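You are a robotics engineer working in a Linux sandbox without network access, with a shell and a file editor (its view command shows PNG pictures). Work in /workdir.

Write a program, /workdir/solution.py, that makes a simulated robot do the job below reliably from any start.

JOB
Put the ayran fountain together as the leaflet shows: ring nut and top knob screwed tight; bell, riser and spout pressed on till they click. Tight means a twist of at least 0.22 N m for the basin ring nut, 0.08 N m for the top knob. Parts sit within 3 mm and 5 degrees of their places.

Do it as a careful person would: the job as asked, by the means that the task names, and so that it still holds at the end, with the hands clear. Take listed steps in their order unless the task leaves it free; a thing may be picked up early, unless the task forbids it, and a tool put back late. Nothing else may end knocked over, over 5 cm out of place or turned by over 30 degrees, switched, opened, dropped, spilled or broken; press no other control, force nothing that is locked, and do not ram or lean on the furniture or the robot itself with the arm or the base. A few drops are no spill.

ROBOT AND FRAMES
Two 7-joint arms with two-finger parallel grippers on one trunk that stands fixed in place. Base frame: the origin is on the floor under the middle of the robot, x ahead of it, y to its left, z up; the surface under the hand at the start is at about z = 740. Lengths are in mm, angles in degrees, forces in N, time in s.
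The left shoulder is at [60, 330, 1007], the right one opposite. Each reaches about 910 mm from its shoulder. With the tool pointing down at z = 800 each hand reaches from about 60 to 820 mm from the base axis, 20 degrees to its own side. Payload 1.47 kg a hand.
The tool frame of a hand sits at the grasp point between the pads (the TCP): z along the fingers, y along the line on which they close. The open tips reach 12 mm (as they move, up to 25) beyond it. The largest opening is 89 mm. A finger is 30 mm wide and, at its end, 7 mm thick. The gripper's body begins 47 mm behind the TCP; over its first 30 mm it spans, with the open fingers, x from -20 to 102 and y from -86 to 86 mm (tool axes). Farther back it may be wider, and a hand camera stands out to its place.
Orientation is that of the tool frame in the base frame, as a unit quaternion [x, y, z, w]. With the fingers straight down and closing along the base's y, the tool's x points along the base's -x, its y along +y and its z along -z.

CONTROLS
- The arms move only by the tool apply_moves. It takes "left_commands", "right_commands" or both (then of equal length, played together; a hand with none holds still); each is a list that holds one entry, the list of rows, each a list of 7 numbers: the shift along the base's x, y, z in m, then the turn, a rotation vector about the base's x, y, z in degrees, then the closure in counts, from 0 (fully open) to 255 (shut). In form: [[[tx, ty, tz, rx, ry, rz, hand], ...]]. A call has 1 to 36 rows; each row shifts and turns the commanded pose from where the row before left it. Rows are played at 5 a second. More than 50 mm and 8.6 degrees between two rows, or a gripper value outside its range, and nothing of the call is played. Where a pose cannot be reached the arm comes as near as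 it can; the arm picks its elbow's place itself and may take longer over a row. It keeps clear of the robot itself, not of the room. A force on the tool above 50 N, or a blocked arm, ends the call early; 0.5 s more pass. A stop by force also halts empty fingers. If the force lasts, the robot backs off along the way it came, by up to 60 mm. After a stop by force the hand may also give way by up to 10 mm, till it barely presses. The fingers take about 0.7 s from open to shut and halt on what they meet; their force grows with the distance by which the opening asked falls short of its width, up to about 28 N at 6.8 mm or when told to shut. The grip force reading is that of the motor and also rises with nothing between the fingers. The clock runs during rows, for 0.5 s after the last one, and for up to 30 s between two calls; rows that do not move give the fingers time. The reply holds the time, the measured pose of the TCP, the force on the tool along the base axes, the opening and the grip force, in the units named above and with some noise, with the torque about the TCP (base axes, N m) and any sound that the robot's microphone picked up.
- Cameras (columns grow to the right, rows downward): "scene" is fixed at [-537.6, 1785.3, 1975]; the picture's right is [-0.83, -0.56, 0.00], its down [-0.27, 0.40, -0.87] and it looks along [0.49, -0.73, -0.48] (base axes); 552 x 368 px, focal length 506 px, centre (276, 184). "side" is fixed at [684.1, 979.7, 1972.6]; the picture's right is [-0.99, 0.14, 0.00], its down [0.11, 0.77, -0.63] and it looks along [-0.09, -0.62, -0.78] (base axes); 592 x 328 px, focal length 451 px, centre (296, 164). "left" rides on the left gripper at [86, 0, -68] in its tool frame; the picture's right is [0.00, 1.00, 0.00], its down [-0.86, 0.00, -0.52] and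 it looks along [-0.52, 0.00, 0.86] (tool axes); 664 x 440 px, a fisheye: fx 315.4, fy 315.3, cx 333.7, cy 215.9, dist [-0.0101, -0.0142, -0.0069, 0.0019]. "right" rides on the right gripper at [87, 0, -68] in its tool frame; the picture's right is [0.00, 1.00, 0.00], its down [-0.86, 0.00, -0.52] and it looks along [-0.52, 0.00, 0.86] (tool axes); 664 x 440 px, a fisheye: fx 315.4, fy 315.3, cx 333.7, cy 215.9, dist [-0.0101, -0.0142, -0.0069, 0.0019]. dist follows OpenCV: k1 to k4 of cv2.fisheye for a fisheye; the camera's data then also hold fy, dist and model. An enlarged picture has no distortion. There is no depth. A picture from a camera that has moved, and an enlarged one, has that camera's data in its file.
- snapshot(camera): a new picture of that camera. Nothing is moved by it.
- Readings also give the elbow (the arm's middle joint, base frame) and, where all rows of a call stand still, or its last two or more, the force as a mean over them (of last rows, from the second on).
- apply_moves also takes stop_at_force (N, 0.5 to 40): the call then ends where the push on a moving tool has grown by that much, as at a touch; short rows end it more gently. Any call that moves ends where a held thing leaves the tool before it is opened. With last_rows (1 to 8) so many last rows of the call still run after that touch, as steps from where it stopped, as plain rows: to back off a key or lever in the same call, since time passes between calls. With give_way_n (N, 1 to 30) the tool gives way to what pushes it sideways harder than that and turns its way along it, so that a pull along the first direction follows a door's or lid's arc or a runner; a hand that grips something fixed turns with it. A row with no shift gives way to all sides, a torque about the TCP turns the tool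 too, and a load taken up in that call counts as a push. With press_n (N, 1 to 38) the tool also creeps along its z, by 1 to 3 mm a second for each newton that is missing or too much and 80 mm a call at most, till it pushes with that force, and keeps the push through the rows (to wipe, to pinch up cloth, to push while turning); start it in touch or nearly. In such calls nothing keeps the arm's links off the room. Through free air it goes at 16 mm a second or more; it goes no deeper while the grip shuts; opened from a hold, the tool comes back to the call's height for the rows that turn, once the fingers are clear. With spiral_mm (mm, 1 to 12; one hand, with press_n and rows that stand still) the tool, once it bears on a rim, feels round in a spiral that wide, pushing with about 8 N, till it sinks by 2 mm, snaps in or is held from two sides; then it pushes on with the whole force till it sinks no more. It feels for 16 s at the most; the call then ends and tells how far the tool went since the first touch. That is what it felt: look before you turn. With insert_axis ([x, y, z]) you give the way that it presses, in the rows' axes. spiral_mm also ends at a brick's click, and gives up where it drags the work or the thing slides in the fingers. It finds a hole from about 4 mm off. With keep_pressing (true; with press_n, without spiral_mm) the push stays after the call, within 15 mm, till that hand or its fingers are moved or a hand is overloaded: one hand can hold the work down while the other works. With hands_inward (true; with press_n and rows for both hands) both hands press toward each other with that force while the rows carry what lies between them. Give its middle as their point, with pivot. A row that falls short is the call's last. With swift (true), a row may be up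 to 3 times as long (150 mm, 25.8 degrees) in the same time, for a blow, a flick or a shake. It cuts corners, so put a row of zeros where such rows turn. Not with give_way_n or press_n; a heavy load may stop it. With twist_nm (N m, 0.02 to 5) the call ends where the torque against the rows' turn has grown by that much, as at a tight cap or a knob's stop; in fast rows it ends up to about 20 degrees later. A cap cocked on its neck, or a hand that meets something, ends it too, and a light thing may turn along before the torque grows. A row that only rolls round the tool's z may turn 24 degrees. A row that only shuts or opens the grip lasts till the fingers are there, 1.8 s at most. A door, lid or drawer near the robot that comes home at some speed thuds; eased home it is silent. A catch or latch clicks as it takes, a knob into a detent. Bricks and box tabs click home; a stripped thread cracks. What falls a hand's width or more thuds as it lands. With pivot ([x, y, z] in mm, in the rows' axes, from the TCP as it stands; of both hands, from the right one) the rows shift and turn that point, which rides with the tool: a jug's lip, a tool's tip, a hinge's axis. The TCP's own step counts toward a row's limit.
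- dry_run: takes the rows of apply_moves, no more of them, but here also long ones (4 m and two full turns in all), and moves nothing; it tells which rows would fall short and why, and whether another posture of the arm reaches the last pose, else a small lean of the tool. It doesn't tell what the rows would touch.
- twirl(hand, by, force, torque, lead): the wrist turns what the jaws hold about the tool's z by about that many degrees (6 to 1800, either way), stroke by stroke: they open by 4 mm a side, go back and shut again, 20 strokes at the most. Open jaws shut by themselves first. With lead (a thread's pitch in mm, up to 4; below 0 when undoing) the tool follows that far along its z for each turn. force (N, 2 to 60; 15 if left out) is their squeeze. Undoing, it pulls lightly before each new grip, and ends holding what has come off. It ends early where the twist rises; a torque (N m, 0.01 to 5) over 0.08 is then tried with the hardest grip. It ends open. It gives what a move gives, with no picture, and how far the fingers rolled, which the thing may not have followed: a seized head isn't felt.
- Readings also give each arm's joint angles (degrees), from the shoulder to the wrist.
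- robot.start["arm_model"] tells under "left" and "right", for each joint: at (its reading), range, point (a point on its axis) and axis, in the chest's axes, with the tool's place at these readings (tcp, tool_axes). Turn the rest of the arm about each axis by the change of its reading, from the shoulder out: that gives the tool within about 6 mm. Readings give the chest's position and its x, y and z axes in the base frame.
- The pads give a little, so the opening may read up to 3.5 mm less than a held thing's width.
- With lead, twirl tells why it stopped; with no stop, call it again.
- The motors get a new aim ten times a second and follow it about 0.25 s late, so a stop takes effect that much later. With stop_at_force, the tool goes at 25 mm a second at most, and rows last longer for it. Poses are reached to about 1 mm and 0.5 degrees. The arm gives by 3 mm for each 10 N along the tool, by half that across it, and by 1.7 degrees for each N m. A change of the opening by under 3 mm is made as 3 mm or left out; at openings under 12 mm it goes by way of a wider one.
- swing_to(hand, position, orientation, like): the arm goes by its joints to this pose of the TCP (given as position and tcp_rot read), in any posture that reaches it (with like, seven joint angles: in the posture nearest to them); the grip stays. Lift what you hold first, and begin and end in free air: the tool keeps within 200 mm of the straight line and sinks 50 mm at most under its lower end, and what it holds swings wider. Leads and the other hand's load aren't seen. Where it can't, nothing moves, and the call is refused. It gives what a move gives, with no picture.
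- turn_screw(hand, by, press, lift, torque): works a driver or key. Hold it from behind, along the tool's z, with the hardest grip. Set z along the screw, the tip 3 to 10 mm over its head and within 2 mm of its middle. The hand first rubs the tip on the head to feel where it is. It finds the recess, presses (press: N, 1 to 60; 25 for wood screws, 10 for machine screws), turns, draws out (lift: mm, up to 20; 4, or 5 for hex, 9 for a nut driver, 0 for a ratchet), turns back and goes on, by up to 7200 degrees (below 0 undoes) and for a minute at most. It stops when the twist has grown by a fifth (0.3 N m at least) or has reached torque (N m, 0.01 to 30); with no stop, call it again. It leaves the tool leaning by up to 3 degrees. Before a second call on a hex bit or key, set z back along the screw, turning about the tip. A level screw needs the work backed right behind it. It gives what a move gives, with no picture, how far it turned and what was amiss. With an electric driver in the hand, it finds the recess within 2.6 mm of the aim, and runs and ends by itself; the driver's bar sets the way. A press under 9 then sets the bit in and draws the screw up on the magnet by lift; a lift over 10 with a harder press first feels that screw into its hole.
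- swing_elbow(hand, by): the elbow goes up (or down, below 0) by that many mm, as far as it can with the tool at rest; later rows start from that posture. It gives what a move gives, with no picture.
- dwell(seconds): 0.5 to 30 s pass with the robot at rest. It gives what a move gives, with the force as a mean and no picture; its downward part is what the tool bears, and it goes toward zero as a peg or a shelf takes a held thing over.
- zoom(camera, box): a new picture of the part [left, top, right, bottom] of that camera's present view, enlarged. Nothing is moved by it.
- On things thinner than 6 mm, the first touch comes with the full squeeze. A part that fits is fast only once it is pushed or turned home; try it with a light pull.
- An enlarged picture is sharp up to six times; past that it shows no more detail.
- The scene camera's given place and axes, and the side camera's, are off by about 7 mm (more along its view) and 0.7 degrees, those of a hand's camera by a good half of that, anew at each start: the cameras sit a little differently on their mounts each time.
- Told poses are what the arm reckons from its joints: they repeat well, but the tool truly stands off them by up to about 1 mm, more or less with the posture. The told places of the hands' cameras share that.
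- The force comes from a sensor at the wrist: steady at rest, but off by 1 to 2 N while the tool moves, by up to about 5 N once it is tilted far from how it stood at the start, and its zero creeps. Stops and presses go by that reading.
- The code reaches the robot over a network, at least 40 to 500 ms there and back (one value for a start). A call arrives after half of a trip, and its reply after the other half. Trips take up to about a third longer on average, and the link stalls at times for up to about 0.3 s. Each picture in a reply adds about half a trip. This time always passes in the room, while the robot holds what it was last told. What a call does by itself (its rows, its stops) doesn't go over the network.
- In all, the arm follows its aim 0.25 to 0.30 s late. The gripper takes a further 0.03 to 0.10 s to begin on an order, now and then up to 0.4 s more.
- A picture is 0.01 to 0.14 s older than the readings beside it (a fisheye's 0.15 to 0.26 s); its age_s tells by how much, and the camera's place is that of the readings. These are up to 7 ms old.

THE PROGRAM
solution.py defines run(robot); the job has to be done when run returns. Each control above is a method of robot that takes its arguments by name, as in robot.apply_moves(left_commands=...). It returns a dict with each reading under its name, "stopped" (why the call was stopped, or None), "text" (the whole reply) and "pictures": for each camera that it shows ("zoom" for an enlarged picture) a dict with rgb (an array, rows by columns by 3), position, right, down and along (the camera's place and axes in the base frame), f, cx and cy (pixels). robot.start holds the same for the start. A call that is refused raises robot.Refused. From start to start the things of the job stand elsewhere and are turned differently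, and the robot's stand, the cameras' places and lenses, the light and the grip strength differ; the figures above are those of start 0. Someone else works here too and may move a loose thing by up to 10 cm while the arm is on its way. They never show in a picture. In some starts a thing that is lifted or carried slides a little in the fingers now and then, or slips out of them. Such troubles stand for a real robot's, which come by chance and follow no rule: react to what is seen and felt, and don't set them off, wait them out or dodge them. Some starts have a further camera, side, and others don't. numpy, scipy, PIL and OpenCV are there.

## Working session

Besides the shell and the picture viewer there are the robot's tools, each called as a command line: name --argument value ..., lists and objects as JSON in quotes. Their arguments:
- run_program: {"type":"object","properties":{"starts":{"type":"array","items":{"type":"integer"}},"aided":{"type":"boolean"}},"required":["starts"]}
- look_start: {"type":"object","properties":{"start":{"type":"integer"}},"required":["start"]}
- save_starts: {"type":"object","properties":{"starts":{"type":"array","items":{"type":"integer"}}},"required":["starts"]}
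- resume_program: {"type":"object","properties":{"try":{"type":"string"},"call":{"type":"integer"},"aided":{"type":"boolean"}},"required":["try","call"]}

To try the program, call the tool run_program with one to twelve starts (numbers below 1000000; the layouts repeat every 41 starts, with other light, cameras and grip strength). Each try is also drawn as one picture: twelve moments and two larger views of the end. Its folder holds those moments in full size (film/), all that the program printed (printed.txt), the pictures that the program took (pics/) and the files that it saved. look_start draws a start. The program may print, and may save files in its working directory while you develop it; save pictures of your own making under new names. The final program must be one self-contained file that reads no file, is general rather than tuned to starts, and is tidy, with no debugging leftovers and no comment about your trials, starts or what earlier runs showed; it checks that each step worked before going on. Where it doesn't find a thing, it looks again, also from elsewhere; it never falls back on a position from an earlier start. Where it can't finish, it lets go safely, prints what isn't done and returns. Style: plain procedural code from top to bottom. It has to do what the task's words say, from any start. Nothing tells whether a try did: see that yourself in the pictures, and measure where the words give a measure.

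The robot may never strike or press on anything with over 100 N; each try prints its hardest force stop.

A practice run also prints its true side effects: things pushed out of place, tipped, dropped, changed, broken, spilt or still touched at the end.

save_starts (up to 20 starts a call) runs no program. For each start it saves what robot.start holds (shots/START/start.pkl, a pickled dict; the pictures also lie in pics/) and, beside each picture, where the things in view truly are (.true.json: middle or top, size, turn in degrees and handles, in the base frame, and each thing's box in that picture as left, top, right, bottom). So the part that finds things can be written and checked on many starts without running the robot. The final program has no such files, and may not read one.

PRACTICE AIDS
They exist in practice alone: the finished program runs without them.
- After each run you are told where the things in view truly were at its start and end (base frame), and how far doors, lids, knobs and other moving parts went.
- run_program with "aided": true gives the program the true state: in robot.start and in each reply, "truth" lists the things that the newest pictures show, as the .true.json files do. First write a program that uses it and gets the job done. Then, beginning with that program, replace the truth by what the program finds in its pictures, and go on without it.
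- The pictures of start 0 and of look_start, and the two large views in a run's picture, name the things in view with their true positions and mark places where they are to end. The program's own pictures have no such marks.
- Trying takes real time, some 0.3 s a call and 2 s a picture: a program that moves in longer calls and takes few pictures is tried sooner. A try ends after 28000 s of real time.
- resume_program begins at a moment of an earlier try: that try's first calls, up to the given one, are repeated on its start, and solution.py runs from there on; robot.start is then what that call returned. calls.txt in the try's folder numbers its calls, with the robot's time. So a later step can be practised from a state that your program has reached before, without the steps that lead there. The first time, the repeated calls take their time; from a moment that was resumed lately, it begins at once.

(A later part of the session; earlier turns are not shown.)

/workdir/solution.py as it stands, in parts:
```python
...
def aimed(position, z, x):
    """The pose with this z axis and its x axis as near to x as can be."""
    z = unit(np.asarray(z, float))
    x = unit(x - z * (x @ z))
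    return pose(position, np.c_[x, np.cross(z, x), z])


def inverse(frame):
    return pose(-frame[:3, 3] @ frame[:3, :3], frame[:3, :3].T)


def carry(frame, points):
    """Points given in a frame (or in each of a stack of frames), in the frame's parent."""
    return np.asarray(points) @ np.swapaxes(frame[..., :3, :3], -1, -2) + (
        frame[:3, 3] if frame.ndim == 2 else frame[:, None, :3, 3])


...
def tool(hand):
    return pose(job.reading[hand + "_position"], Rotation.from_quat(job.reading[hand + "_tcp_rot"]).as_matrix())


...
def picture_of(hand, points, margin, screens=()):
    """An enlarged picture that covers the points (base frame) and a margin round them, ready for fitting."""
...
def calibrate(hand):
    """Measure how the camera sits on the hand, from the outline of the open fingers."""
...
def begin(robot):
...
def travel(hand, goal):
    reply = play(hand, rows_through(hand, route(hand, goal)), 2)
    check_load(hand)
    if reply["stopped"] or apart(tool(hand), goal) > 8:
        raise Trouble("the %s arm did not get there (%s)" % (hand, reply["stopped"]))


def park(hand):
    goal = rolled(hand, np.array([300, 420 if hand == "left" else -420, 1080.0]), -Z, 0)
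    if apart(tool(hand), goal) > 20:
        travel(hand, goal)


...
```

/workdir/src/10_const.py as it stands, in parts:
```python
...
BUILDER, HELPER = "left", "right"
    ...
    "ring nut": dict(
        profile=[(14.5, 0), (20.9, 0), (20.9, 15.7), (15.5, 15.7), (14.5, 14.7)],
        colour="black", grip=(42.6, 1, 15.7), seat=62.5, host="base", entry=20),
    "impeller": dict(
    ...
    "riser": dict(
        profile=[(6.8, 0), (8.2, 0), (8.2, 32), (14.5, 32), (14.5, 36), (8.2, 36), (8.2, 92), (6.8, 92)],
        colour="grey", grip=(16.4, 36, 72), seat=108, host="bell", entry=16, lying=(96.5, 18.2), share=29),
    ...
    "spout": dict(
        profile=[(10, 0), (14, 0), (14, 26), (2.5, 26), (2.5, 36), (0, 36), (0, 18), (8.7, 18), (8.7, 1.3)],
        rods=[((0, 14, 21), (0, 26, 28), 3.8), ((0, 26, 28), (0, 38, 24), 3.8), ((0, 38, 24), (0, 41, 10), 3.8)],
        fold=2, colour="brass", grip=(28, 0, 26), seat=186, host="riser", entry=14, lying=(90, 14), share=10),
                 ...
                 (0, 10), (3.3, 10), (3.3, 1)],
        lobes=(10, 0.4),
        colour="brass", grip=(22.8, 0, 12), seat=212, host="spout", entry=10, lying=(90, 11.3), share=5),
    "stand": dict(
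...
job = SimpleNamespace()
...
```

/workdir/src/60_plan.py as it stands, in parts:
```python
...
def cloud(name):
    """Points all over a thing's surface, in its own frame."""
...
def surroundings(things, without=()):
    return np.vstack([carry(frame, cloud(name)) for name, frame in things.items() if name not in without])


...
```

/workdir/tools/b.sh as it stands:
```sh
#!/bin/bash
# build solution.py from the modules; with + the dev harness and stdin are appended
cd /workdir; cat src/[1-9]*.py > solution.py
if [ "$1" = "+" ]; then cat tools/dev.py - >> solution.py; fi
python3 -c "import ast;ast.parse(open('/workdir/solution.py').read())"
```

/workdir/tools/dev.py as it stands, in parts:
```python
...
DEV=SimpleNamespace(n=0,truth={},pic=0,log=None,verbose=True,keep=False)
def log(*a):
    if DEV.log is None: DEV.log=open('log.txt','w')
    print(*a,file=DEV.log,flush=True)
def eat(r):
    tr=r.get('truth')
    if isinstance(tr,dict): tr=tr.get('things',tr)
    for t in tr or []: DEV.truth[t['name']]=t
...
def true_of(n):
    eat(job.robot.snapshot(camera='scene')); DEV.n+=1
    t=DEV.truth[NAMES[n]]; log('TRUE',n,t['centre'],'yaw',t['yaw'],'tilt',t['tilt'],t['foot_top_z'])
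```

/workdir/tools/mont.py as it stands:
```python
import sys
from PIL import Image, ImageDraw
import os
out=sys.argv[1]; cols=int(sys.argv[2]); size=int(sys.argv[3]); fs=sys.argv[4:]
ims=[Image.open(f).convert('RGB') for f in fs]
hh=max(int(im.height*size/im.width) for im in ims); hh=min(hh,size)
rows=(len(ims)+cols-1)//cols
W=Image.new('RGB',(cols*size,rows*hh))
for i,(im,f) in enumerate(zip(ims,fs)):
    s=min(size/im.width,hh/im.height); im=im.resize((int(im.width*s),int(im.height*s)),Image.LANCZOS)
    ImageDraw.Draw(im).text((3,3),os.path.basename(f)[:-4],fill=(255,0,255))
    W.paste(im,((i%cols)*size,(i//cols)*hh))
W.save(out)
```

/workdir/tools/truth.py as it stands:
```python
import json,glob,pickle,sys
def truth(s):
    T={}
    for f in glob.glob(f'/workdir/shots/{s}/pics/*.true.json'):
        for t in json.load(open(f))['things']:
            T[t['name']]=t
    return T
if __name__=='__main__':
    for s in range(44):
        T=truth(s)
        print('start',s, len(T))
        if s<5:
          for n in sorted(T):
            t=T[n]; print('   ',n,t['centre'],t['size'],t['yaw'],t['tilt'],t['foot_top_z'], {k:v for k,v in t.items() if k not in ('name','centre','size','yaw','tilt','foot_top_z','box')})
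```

View /workdir/start0/pics/000_side.png

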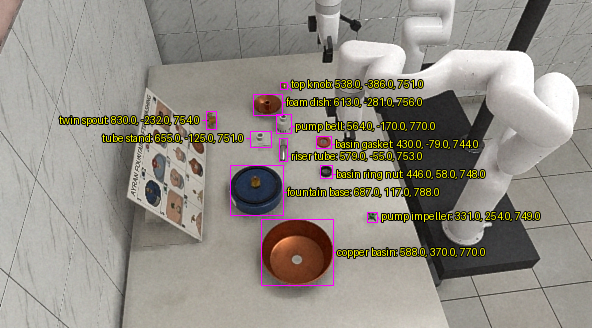

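View /workdir/start0/pics/000_scene.png

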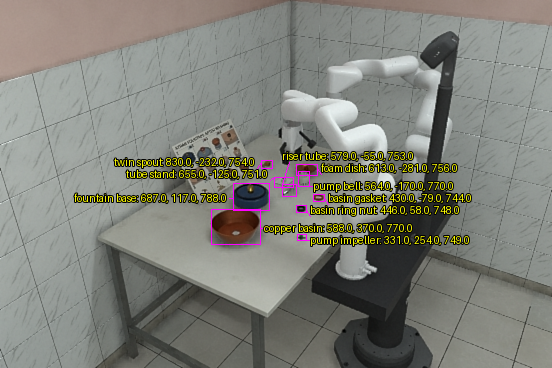

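```bash
cd /workdir; python3 - <<'E'
import sys; sys.path.insert(0,'tools')
from truth import truth
import numpy as np
T=truth(0)
for n in T: print(T[n])
names=sorted(T)
for s in range(41):
    T=truth(s)
    print(s,' '.join('%s(%d,%d,%d%s)'%(n.split()[-1][:4],*T[n]['centre'][:2],T[n]['yaw'],'' if T[n]['tilt']<3 else ' t%d'%T[n]['tilt']) for n in names if n in T))
E
```

```text
{'name': 'fountain base', 'centre': [687.0, 117.0, 788.0], 'size': [170.0, 170.0, 96.0], 'yaw': 91.0, 'tilt': 0, 'foot_top_z': [740.0, 836.0], 'box': [241, 230, 353, 326]}
{'name': 'basin gasket', 'centre': [430.0, -79.0, 744.0], 'size': [52.0, 52.0, 9.0], 'yaw': -171.0, 'tilt': 0, 'foot_top_z': [740.0, 749.0], 'box': [134, 101, 172, 144]}
{'name': 'copper basin', 'centre': [588.0, 370.0, 770.0], 'size': [209.0, 209.0, 60.0], 'yaw': -16.0, 'tilt': 0, 'foot_top_z': [740.0, 800.0], 'box': [401, 168, 536, 296]}
{'name': 'pump impeller', 'centre': [331.0, 254.0, 749.0], 'size': [38.0, 38.0, 18.0], 'yaw': -152.0, 'tilt': 0, 'foot_top_z': [740.0, 758.0], 'box': [386, 20, 421, 50]}
{'name': 'foam dish', 'centre': [613.0, -281.0, 756.0], 'size': [111.0, 111.0, 32.0], 'yaw': 1.0, 'tilt': 0, 'foot_top_z': [740.0, 772.0], 'box': [68, 210, 111, 261]}
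{'name': 'basin ring nut', 'centre': [446.0, 58.0, 748.0], 'size': [43.0, 43.0, 16.0], 'yaw': 100.0, 'tilt': 0, 'foot_top_z': [740.0, 756.0], 'box': [225, 108, 262, 146]}
{'name': 'pump bell', 'centre': [564.0, -170.0, 770.0], 'size': [53.0, 53.0, 61.0], 'yaw': -60.0, 'tilt': 0, 'foot_top_z': [740.0, 801.0], 'box': [103, 192, 140, 235]}
{'name': 'riser tube', 'centre': [579.0, -55.0, 753.0], 'size': [29.0, 29.0, 92.0], 'yaw': 21.0, 'tilt': 96, 'foot_top_z': [731.0, 775.0], 'box': [156, 208, 213, 228]}
{'name': 'twin spout', 'centre': [830.0, -232.0, 754.0], 'size': [90.0, 28.0, 36.0], 'yaw': 92.0, 'tilt': 90, 'foot_top_z': [740.0, 768.0], 'box': [129, 304, 154, 325]}
{'name': 'top knob', 'centre': [538.0, -386.0, 751.0], 'size': [23.0, 23.0, 28.0], 'yaw': 99.0, 'tilt': 90, 'foot_top_z': [740.0, 763.0], 'box': [41, 194, 53, 207]}
{'name': 'tube stand', 'centre': [655.0, -125.0, 751.0], 'size': [70.0, 70.0, 22.0], 'yaw': -90.0, 'tilt': 0, 'foot_top_z': [740.0, 762.0], 'box': [141, 234, 184, 270]}
0 gask(430,-79,-171) nut(446,58,100) basi(588,370,-16) dish(613,-281,1) base(687,117,91) bell(564,-170,-60) impe(331,254,-152) tube(579,-55,21 t96) knob(538,-386,99 t90) stan(655,-125,-90) spou(830,-232,92 t90)
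1 gask(552,425,168) nut(515,506,55) basi(762,383,-2) dish(566,-243,81) base(641,148,-84) bell(505,344,92) impe(622,579,89) tube(511,-63,174 t96) knob(829,-178,-32 t90) stan(705,-25,-90) spou(437,100,-117 t90)
2 gask(414,-69,-85) nut(403,439,-132) basi(675,343,-126) dish(668,-264,-10) base(696,45,-123) bell(525,-88,-180) impe(455,224,-50) tube(408,-335,4 t96) knob(497,140,109 t90) spou(418,-216,54 t90)
3 gask(543,294,-99) nut(764,62,119) basi(735,352,-1) dish(349,-235,-81) base(607,49,-93) bell(385,20,5) impe(404,238,-102) tube(478,186,53 t96) knob(744,-210,122 t90) stan(655,-125,-90) spou(532,-103,-160 t90)
4 gask(460,68,142) nut(348,31,-89) basi(656,356,-69) dish(739,-364,83) base(642,42,-68) bell(436,-225,-118) impe(380,239,127) tube(401,-100,94 t96) knob(581,-219,-155 t90) stan(655,-225,-90) spou(453,-327,-159 t90)
5 gask(614,-38,77) nut(335,292,-76) basi(673,214,-108) dish(605,-355,90) base(470,-50,-175) bell(786,-25,97) impe(496,146,30) tube(769,-107,-86 t96) knob(749,-175,172 t90) stan(655,-175,-90) spou(434,-243,-81 t90)
6 gask(425,104,170) nut(500,67,66) basi(720,410,-168) dish(698,-197,-93) base(747,136,-53) bell(560,-185,173) impe(588,235,21) tube(501,-24,70 t96) knob(817,-175,-141 t90) spou(477,-146,82 t90)
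7 gask(499,-123,145) nut(470,84,-41) basi(685,384,-35) dish(648,-257,-94) base(680,99,75) bell(763,-144,63) impe(470,326,-141) tube(643,-377,-109 t96) knob(607,-49,-107 t90) stan(655,-125,-90) spou(463,-338,-114 t90)
8 gask(531,-2,31) nut(757,104,87) basi(646,324,-101) dish(763,-284,-92) base(364,-18,91) bell(755,-53,95) impe(472,292,-177) tube(648,0,-62 t96) knob(589,-237,61 t90) stan(655,-125,-90) spou(621,-367,148 t90)
9 gask(389,49,64) nut(584,417,127) basi(707,239,92) dish(752,-342,-74) base(635,24,-90) bell(557,-232,108) impe(460,410,-177) tube(660,-221,-108 t96) knob(786,-41,46 t90) spou(397,-201,124 t90)
10 gask(464,123,60) nut(539,272,-72) basi(693,333,4) dish(778,-173,-81) base(678,101,-82) bell(546,-176,-157) impe(445,447,-114) tube(525,-67,33 t96) knob(714,-273,-17 t90) stan(655,-75,-90) spou(445,-300,153 t90)
11 gask(659,116,-67) nut(531,217,-65) basi(616,399,6) dish(832,-216,-72) base(484,69,-172) bell(496,-128,-107) impe(354,245,-51) tube(726,-175,132 t96) knob(420,-188,13 t90) stan(655,-125,-90) spou(657,-326,67 t90)
12 gask(485,226,-46) nut(447,371,-172) basi(703,367,0) dish(739,-225,175) base(659,79,-90) bell(804,-67,23) impe(440,437,-113) tube(365,-174,-163 t96) knob(541,-53,149 t90) stan(705,-75,-90) spou(471,78,-61 t90)
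13 gask(442,239,16) nut(551,415,113) basi(635,209,-176) dish(405,-396,-174) base(605,-50,-90) bell(429,-25,-179) impe(400,63,-109) tube(545,-181,136 t96) knob(726,-251,103 t90) stan(655,-225,-90) spou(769,-127,-102 t90)
14 gask(473,75,-101) nut(500,463,3) basi(653,463,-87) dish(720,-181,129) base(669,170,157) bell(558,-28,-34) impe(448,373,-66) tube(491,216,96 t96) knob(416,139,-173 t90) spou(427,-134,-107 t90)
15 gask(470,-4,102) nut(466,316,-133) basi(685,350,-5) dish(354,-116,8) base(612,90,-90) bell(551,-100,-22) impe(422,79,-1) tube(570,-185,-143 t96) knob(795,-210,-24 t90) spou(671,-168,147 t90)
16 gask(481,83,-28) nut(436,488,50) basi(690,364,-111) dish(685,-269,133) base(723,83,0) bell(479,208,-56) impe(450,382,-36) tube(524,-41,-91 t96) knob(451,-187,169 t90) spou(767,-90,136 t90)
17 gask(370,210,40) nut(376,350,160) basi(705,463,84) dish(726,-220,-28) base(586,87,4) bell(553,-66,-89) impe(672,218,66) tube(559,-167,-62 t96) knob(428,121,-144 t90) stan(655,-75,-90) spou(447,-119,-63 t90)
18 gask(492,378,-36) nut(472,94,28) basi(693,476,39) dish(617,-242,167) base(665,136,-11) bell(446,218,131) impe(600,277,31) tube(724,-102,160 t96) knob(508,-19,145 t90) stan(655,-25,-90) spou(431,-98,42 t90)
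19 gask(377,384,-146) nut(520,332,-34) basi(731,388,-180) dish(743,-304,-128) base(638,158,86) bell(432,65,-78) impe(572,435,168) tube(456,-74,-147 t96) knob(528,-273,-41 t90) stan(655,-125,-90) spou(513,-355,-124 t90)
20 gask(438,471,-152) nut(568,389,-91) basi(725,425,-88) dish(577,-241,-10) base(712,194,1) bell(575,83,-77) impe(454,290,151) tube(456,184,105 t96) knob(853,-122,-4 t90) stan(655,-25,-90) spou(336,-101,-106 t90)
21 gask(653,295,-171) nut(750,323,-9) basi(735,512,5) dish(768,-223,73) base(685,102,-89) bell(466,53,15) impe(422,275,143) tube(594,-224,-124 t96) knob(677,-113,101 t90) spou(573,-64,138 t90)
22 gask(751,189,135) nut(432,130,47) basi(690,426,35) dish(642,-321,6) base(581,85,-94) bell(420,-25,-23) impe(378,269,-159) tube(737,92,130 t96) knob(559,-116,-85 t90) stan(655,-125,-90) spou(450,-173,-82 t90)
23 gask(533,104,145) nut(362,313,39) basi(711,315,-79) dish(683,-309,-69) base(700,61,120) bell(490,-16,-40) impe(530,381,-113) tube(447,-254,-74 t96) knob(617,-198,-172 t90) stan(655,-125,-90) spou(440,-137,-150 t90)
24 gask(477,17,139) nut(708,186,-119) basi(728,428,-176) dish(747,-241,29) base(410,234,0) bell(592,90,163) impe(355,379,-38) tube(547,-142,-24 t96) knob(558,18,-93 t90) spou(390,-181,-142 t90)
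25 gask(745,41,-172) nut(485,359,166) basi(678,447,-88) dish(668,-227,86) base(551,152,-161) bell(546,-124,-116) impe(460,509,-68) tube(486,-276,125 t96) knob(578,-8,162 t90) stan(655,-25,-90) spou(440,-152,-135 t90)
26 gask(688,144,-110) nut(353,196,-124) basi(675,323,-91) dish(803,-245,-57) base(464,20,176) bell(665,-309,168) impe(498,269,-108) tube(510,160,-80 t96) knob(657,43,-61 t90) spou(478,-255,-124 t90)
27 gask(468,210,-62) nut(354,73,-46) basi(638,248,-176) dish(584,-379,117) base(530,32,177) bell(398,-148,-13) impe(535,470,11) tube(791,35,83 t96) knob(553,-200,-112 t90) spou(576,-260,177 t90)
28 gask(376,177,-38) nut(689,135,-56) basi(728,338,-160) dish(686,-348,17) base(676,-38,-44) bell(406,-336,69) impe(507,379,-104) tube(486,45,137 t96) knob(387,-69,146 t90) spou(538,-272,-31 t90)
29 gask(548,-31,114) nut(357,334,-111) basi(713,329,-87) dish(758,-274,-14) base(688,87,-89) bell(474,64,147) impe(548,195,-124) tube(879,-151,163 t96) knob(558,102,127 t90) spou(524,-231,-108 t90)
30 gask(500,-268,3) nut(563,65,132) basi(626,267,-161) dish(382,-397,-16) base(714,-128,57) bell(766,-352,164) impe(459,-191,43) tube(434,-559,-125 t96) knob(531,-440,112 t90) stan(655,-325,-90) spou(658,-439,146 t90)
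31 gask(445,84,84) nut(366,142,114) basi(615,308,139) dish(612,-469,-65) base(681,-25,-124) bell(555,-281,56) impe(510,11,-172) tube(449,-237,143 t96) knob(385,-94,107 t90) stan(655,-225,-90) spou(494,-99,117 t90)
32 gask(773,74,119) nut(448,116,-87) basi(677,316,-54) dish(703,-385,78) base(622,24,-95) bell(542,-143,-120) impe(472,190,-145) tube(533,-338,-180 t96) knob(429,-13,19 t90) stan(655,-175,-90) spou(441,-422,-4 t90)
33 gask(494,293,142) nut(475,-93,-122) basi(757,305,99) dish(688,-373,-138) base(619,64,179) bell(481,-189,-176) impe(776,92,171) tube(581,-143,-131 t96) knob(414,2,117 t90) stan(705,-175,-90) spou(781,-53,8 t90)
34 gask(538,380,95) nut(762,78,-93) basi(721,349,25) dish(832,-256,-41) base(557,91,-12) bell(512,-133,-93) impe(428,324,54) tube(445,-228,-99 t96) knob(619,-303,-107 t90) spou(602,-95,143 t90)
35 gask(599,-260,52) nut(553,21,71) basi(739,276,163) dish(718,-444,177) base(707,-27,-163) bell(538,-92,54) impe(501,339,-86) tube(870,-278,-120 t96) knob(574,-353,141 t90) stan(705,-225,-90) spou(493,-283,158 t90)
36 gask(448,401,-179) nut(416,525,112) basi(690,422,179) dish(680,-192,-19) base(433,234,157) bell(339,-23,-138) impe(543,429,75) tube(712,171,-136 t96) knob(579,53,164 t90) spou(502,59,66 t90)
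37 gask(828,29,7) nut(546,289,145) basi(741,388,-124) dish(728,-279,140) base(548,105,-9) bell(520,-252,-132) impe(474,382,-9) tube(758,176,-175 t96) knob(676,112,-66 t90) stan(705,-75,-90) spou(412,-166,-178 t90)
38 gask(420,-9,-43) nut(519,76,-76) basi(645,367,-152) dish(676,-264,15) base(697,49,148) bell(451,-124,-44) impe(416,227,-165) tube(453,-330,-103 t96) knob(639,-409,154 t90) stan(655,-125,-90) spou(402,-236,-172 t90)
39 gask(476,364,-7) nut(412,77,73) basi(655,289,-103) dish(752,-256,111) base(602,46,-177) bell(758,-39,98) impe(396,387,82) tube(416,-113,-68 t96) knob(510,-114,162 t90) stan(655,-125,-90) spou(388,-335,-74 t90)
40 gask(494,-89,138) nut(474,68,-77) basi(716,410,161) dish(660,-388,-155) base(737,1,177) bell(411,-243,-33) impe(516,440,-161) tube(573,46,46 t96) knob(586,-201,-116 t90) stan(705,-175,-90) spou(516,-277,-1 t90)
```

```bash
cd /workdir; ls runs/011_start17 runs/011_start17/pics runs/011_start8/pics | head -80; ls pics | head -30
```

```text
runs/011_start17:
calls.txt
film
film.png
pics
printed.txt
solution.py
views.pkl

runs/011_start17/pics:
000_left.json
000_left.png
000_right.json
000_right.png
000_scene.json
000_scene.png
000_side.json
000_side.png
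001_zoom.json
001_zoom.png
002_zoom.json
002_zoom.png
006_zoom.json
006_zoom.png
009_zoom.json
009_zoom.png
011_zoom.json
011_zoom.png
016_zoom.json
016_zoom.png
018_zoom.json
018_zoom.png
021_zoom.json
021_zoom.png
022_scene.json
022_scene.png

runs/011_start8/pics:
000_left.json
000_left.png
000_right.json
000_right.png
000_scene.json
000_scene.png
000_side.json
000_side.png
001_zoom.json
001_zoom.png
002_zoom.json
002_zoom.png
008_zoom.json
008_zoom.png
010_zoom.json
010_zoom.png
013_zoom.json
013_zoom.png
017_zoom.json
017_zoom.png
019_zoom.json
019_zoom.png
022_zoom.json
022_zoom.png
023_scene.json
023_scene.png
```

```bash
cd /workdir; python3 tools/mont.py /tmp/m.png 3 560 runs/011_start17/pics/0{06,09,11,16,18,21}_zoom.png; ls runs/004_start0/pics runs/005_start0/pics | head -60
```

```text
runs/004_start0/pics:
000_left.json
000_left.png
000_right.json
000_right.png
000_scene.json
000_scene.png
000_side.json
000_side.png
001_zoom.json
001_zoom.png
002_zoom.json
002_zoom.png
005_left.json
005_left.png

runs/005_start0/pics:
000_left.json
000_left.png
000_right.json
000_right.png
000_scene.json
000_scene.png
000_side.json
000_side.png
003_left.json
003_left.png
004_zoom.json
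004_zoom.png
005_zoom.json
005_zoom.png
007_zoom.json
007_zoom.png
008_zoom.json
008_zoom.png
```

View /tmp/m.png

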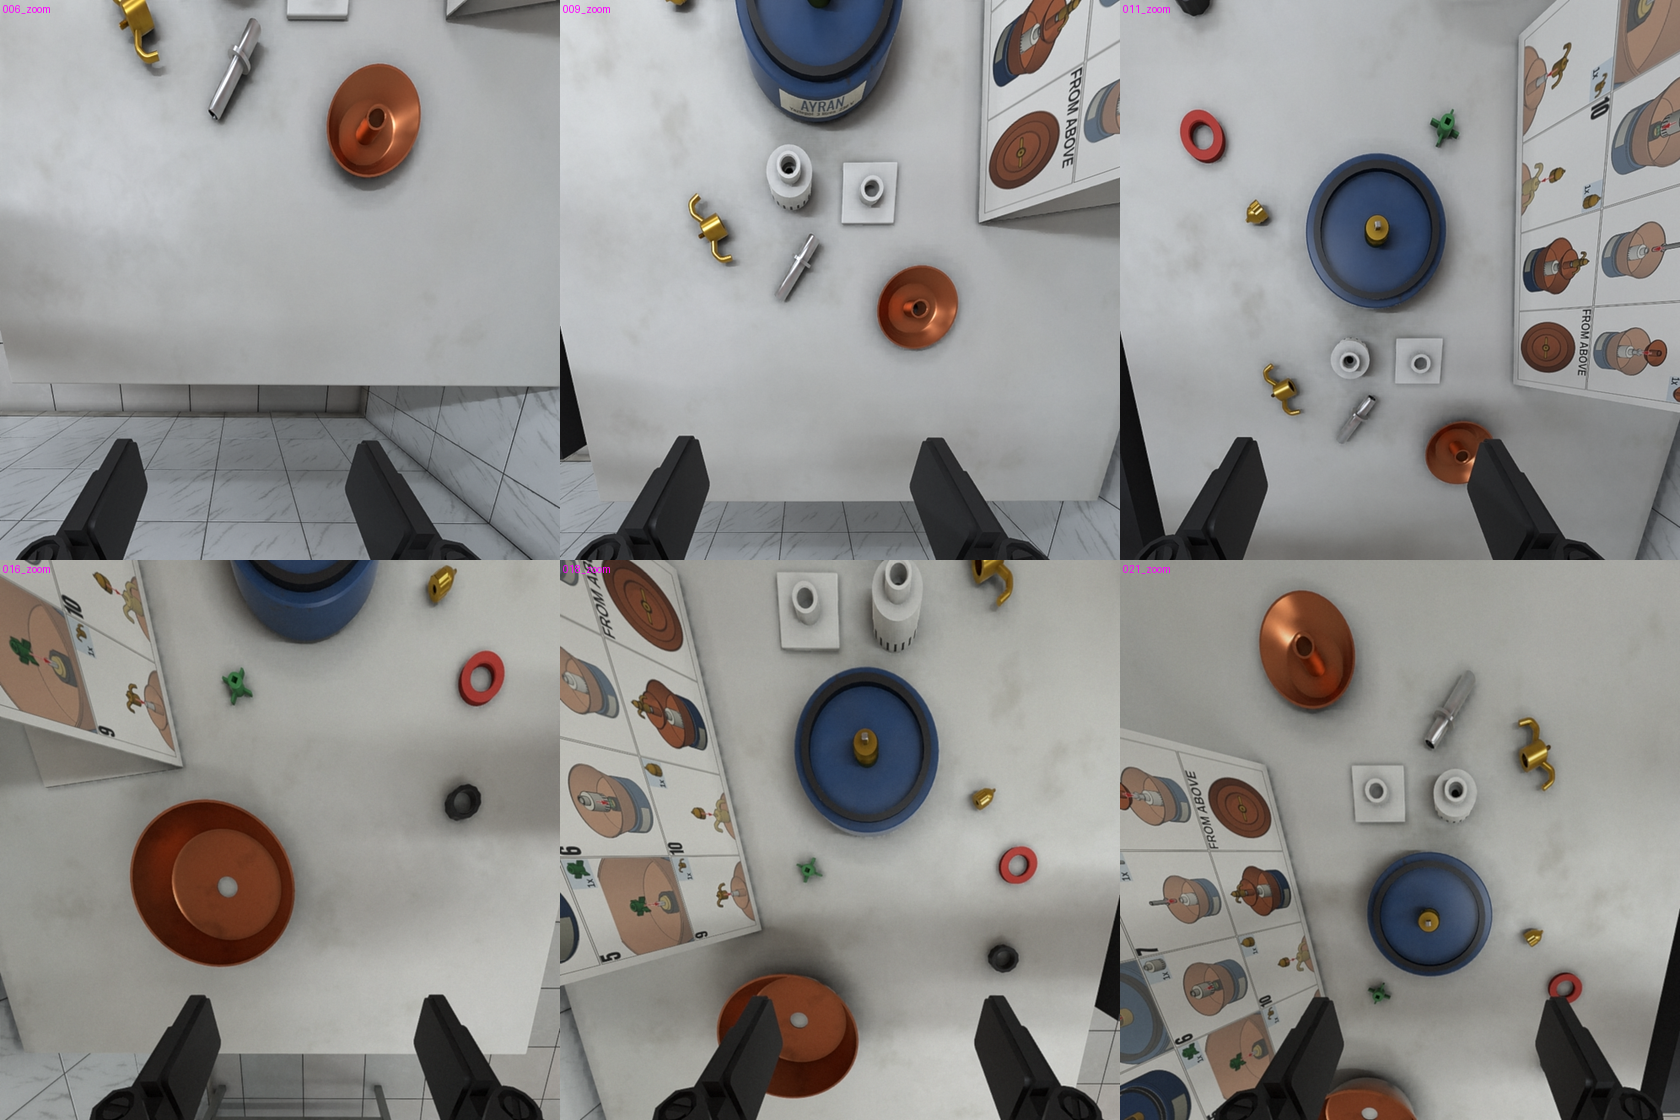

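```bash
cd /workdir; python3 tools/mont.py /tmp/m.png 2 800 runs/005_start0/pics/00{4,5,7,8}_zoom.png; ls runs/00{6,7}*/pics
```

```text
runs/006_start0/pics:
000_left.json
000_left.png
000_right.json
000_right.png
000_scene.json
000_scene.png
000_side.json
000_side.png
005_zoom.json
005_zoom.png
010_zoom.json
010_zoom.png
015_zoom.json
015_zoom.png
020_zoom.json
020_zoom.png
025_zoom.json
025_zoom.png
030_zoom.json
030_zoom.png
035_zoom.json
035_zoom.png
040_zoom.json
040_zoom.png
046_zoom.json
046_zoom.png
051_zoom.json
051_zoom.png
056_zoom.json
056_zoom.png
061_zoom.json
061_zoom.png
066_zoom.json
066_zoom.png
071_zoom.json
071_zoom.png
076_zoom.json
076_zoom.png
081_zoom.json
081_zoom.png
086_zoom.json
086_zoom.png
091_zoom.json
091_zoom.png
096_zoom.json
096_zoom.png
101_zoom.json
101_zoom.png
106_zoom.json
106_zoom.png
111_zoom.json
111_zoom.png

runs/007_start0/pics:
000_left.json
000_left.png
000_right.json
000_right.png
000_scene.json
000_scene.png
000_side.json
000_side.png
031_zoom.json
031_zoom.png
```

View /tmp/m.png

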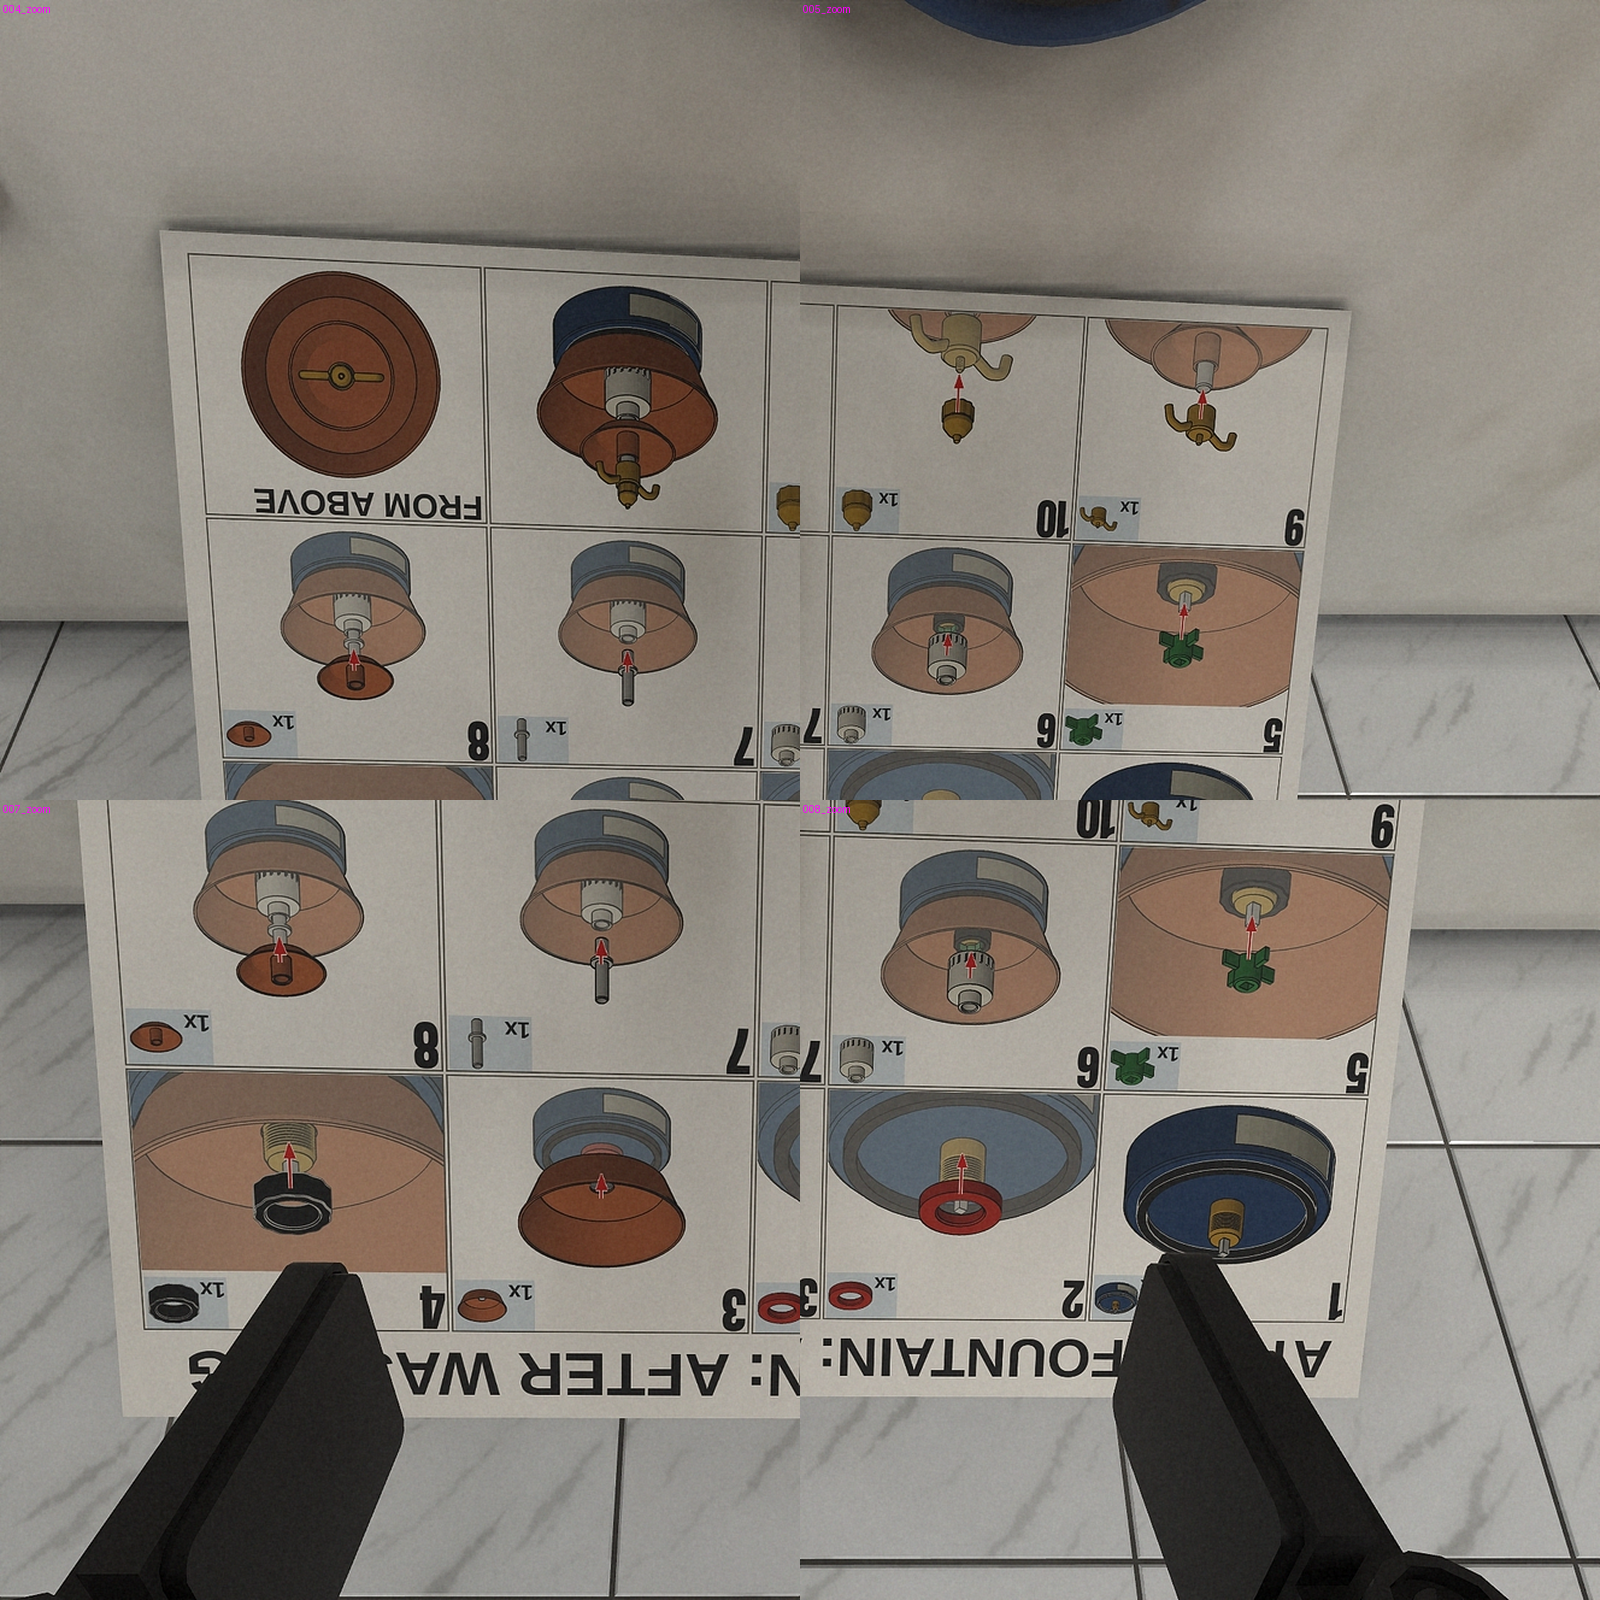

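```bash
cd /workdir; python3 - <<'E'
import re
p='src/10_const.py'; s=open(p).read()
s=s.replace('''        profile=[(14.5, 0), (20.9, 0), (20.9, 15.7), (15.5, 15.7), (14.5, 14.7)],
        colour="black"''','''        profile=[(15.5, 0), (20.1, 0), (20.4, 0.3), (20.4, 15.6), (20.1, 15.9), (15.5, 15.9), (14.5, 14.9), (14.5, 1)],
        lobes=(12, 0.55), colour="black"''')
s=s.replace('''[(6.8, 0), (8.2, 0), (8.2, 32), (14.5, 32), (14.5, 36), (8.2, 36), (8.2, 92), (6.8, 92)],''',
'''[(6.9, 0), (7.2, 0), (8.3, 1.5), (8.3, 32), (14.5, 32), (14.5, 36), (8.3, 36), (8.3, 90),
                 (7.2, 92), (6.9, 92)],''')
s=s.replace('''[(10, 0), (14, 0), (14, 26), (2.5, 26), (2.5, 36), (0, 36), (0, 18), (8.7, 18), (8.7, 1.3)],
        rods=[((0, 14, 21), (0, 26, 28), 3.8), ((0, 26, 28), (0, 38, 24), 3.8), ((0, 38, 24), (0, 41, 10), 3.8)],''',
'''[(9.9, 0), (14, 0), (14, 24), (12, 26), (3, 26), (3, 34.5), (2, 36), (0, 36), (0, 14),
                 (8.6, 14), (8.6, 1.3)],
        rods=[((0, 14, 21.2), (0, 24.5, 27.2), 3.9), ((0, 26, 27.8), (0, 36.3, 24.6), 3.9),
              ((0, 38.6, 21), (0, 41, 10), 3.9)],''')
s=s.replace('''        lobes=(10, 0.4),
        colour="brass"''','''        lobes=(10, 0.4), colour="brass"''')
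open(p,'w').write(s)
p='src/60_plan.py'; s=open(p).read()
s=s.replace('''    return np.vstack([carry(frame, cloud(name)) for name, frame in things.items() if name not in without])''',
'''    return np.vstack([(0, 0, 0)] + [carry(frame, cloud(name)) for name, frame in things.items() if name not in without])''')
open(p,'w').write(s)
E
cat /tmp/r1.py | head -5; grep -n "zoom" runs/011_start17/solution.py | head
tools/b.sh + <<'E'
def wide(hand):
    lens=job.lens[hand]; cam=tool(hand)@job.camera[hand]
    return picture_of(hand, carry(cam,[(x,y,100) for x,y in ((-100,0),(100,0),(0,-80),(0,80))]),0)
def run(robot):
    begin(robot); eat(robot.start); V=[]
    for hand in (BUILDER,HELPER): log(hand,calibrate(hand))
    true_of('base')
    for hand,side in ((HELPER,-1),(BUILDER,1)):
        park(BUILDER if hand==HELPER else HELPER)
        for y in (20,330):
            travel(hand,aimed([570,side*y,1160],(0,side*.27,-1),-side*X)@inverse(job.camera[hand]))
            v=wide(hand); V.append({k:x for k,x in v.items() if k not in('smooth','fields')})
    true_of('base')
    pickle.dump((V,DEV.truth,job.camera),open('views.pkl','wb'))
E
python3 - <<'E'
import sys; sys.path.insert(0,'/workdir/tools')
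from truth import truth
print({truth(s)['fountain base']['foot_top_z'][0] for s in range(44)})
E
```

```text
def run(robot):
    begin(robot); eat(robot.snapshot(camera='scene')); DEV.n+=1; seed_truth(robot,62)
    for h in (BUILDER,HELPER): log('cal',calibrate(h))
    for name in ORDER[:3]:
        checkpoint(name)
490:    picture = call("zoom", camera=hand, box=[int(v) for v in (*low, *high)])["pictures"]["zoom"]
{740.0}
```

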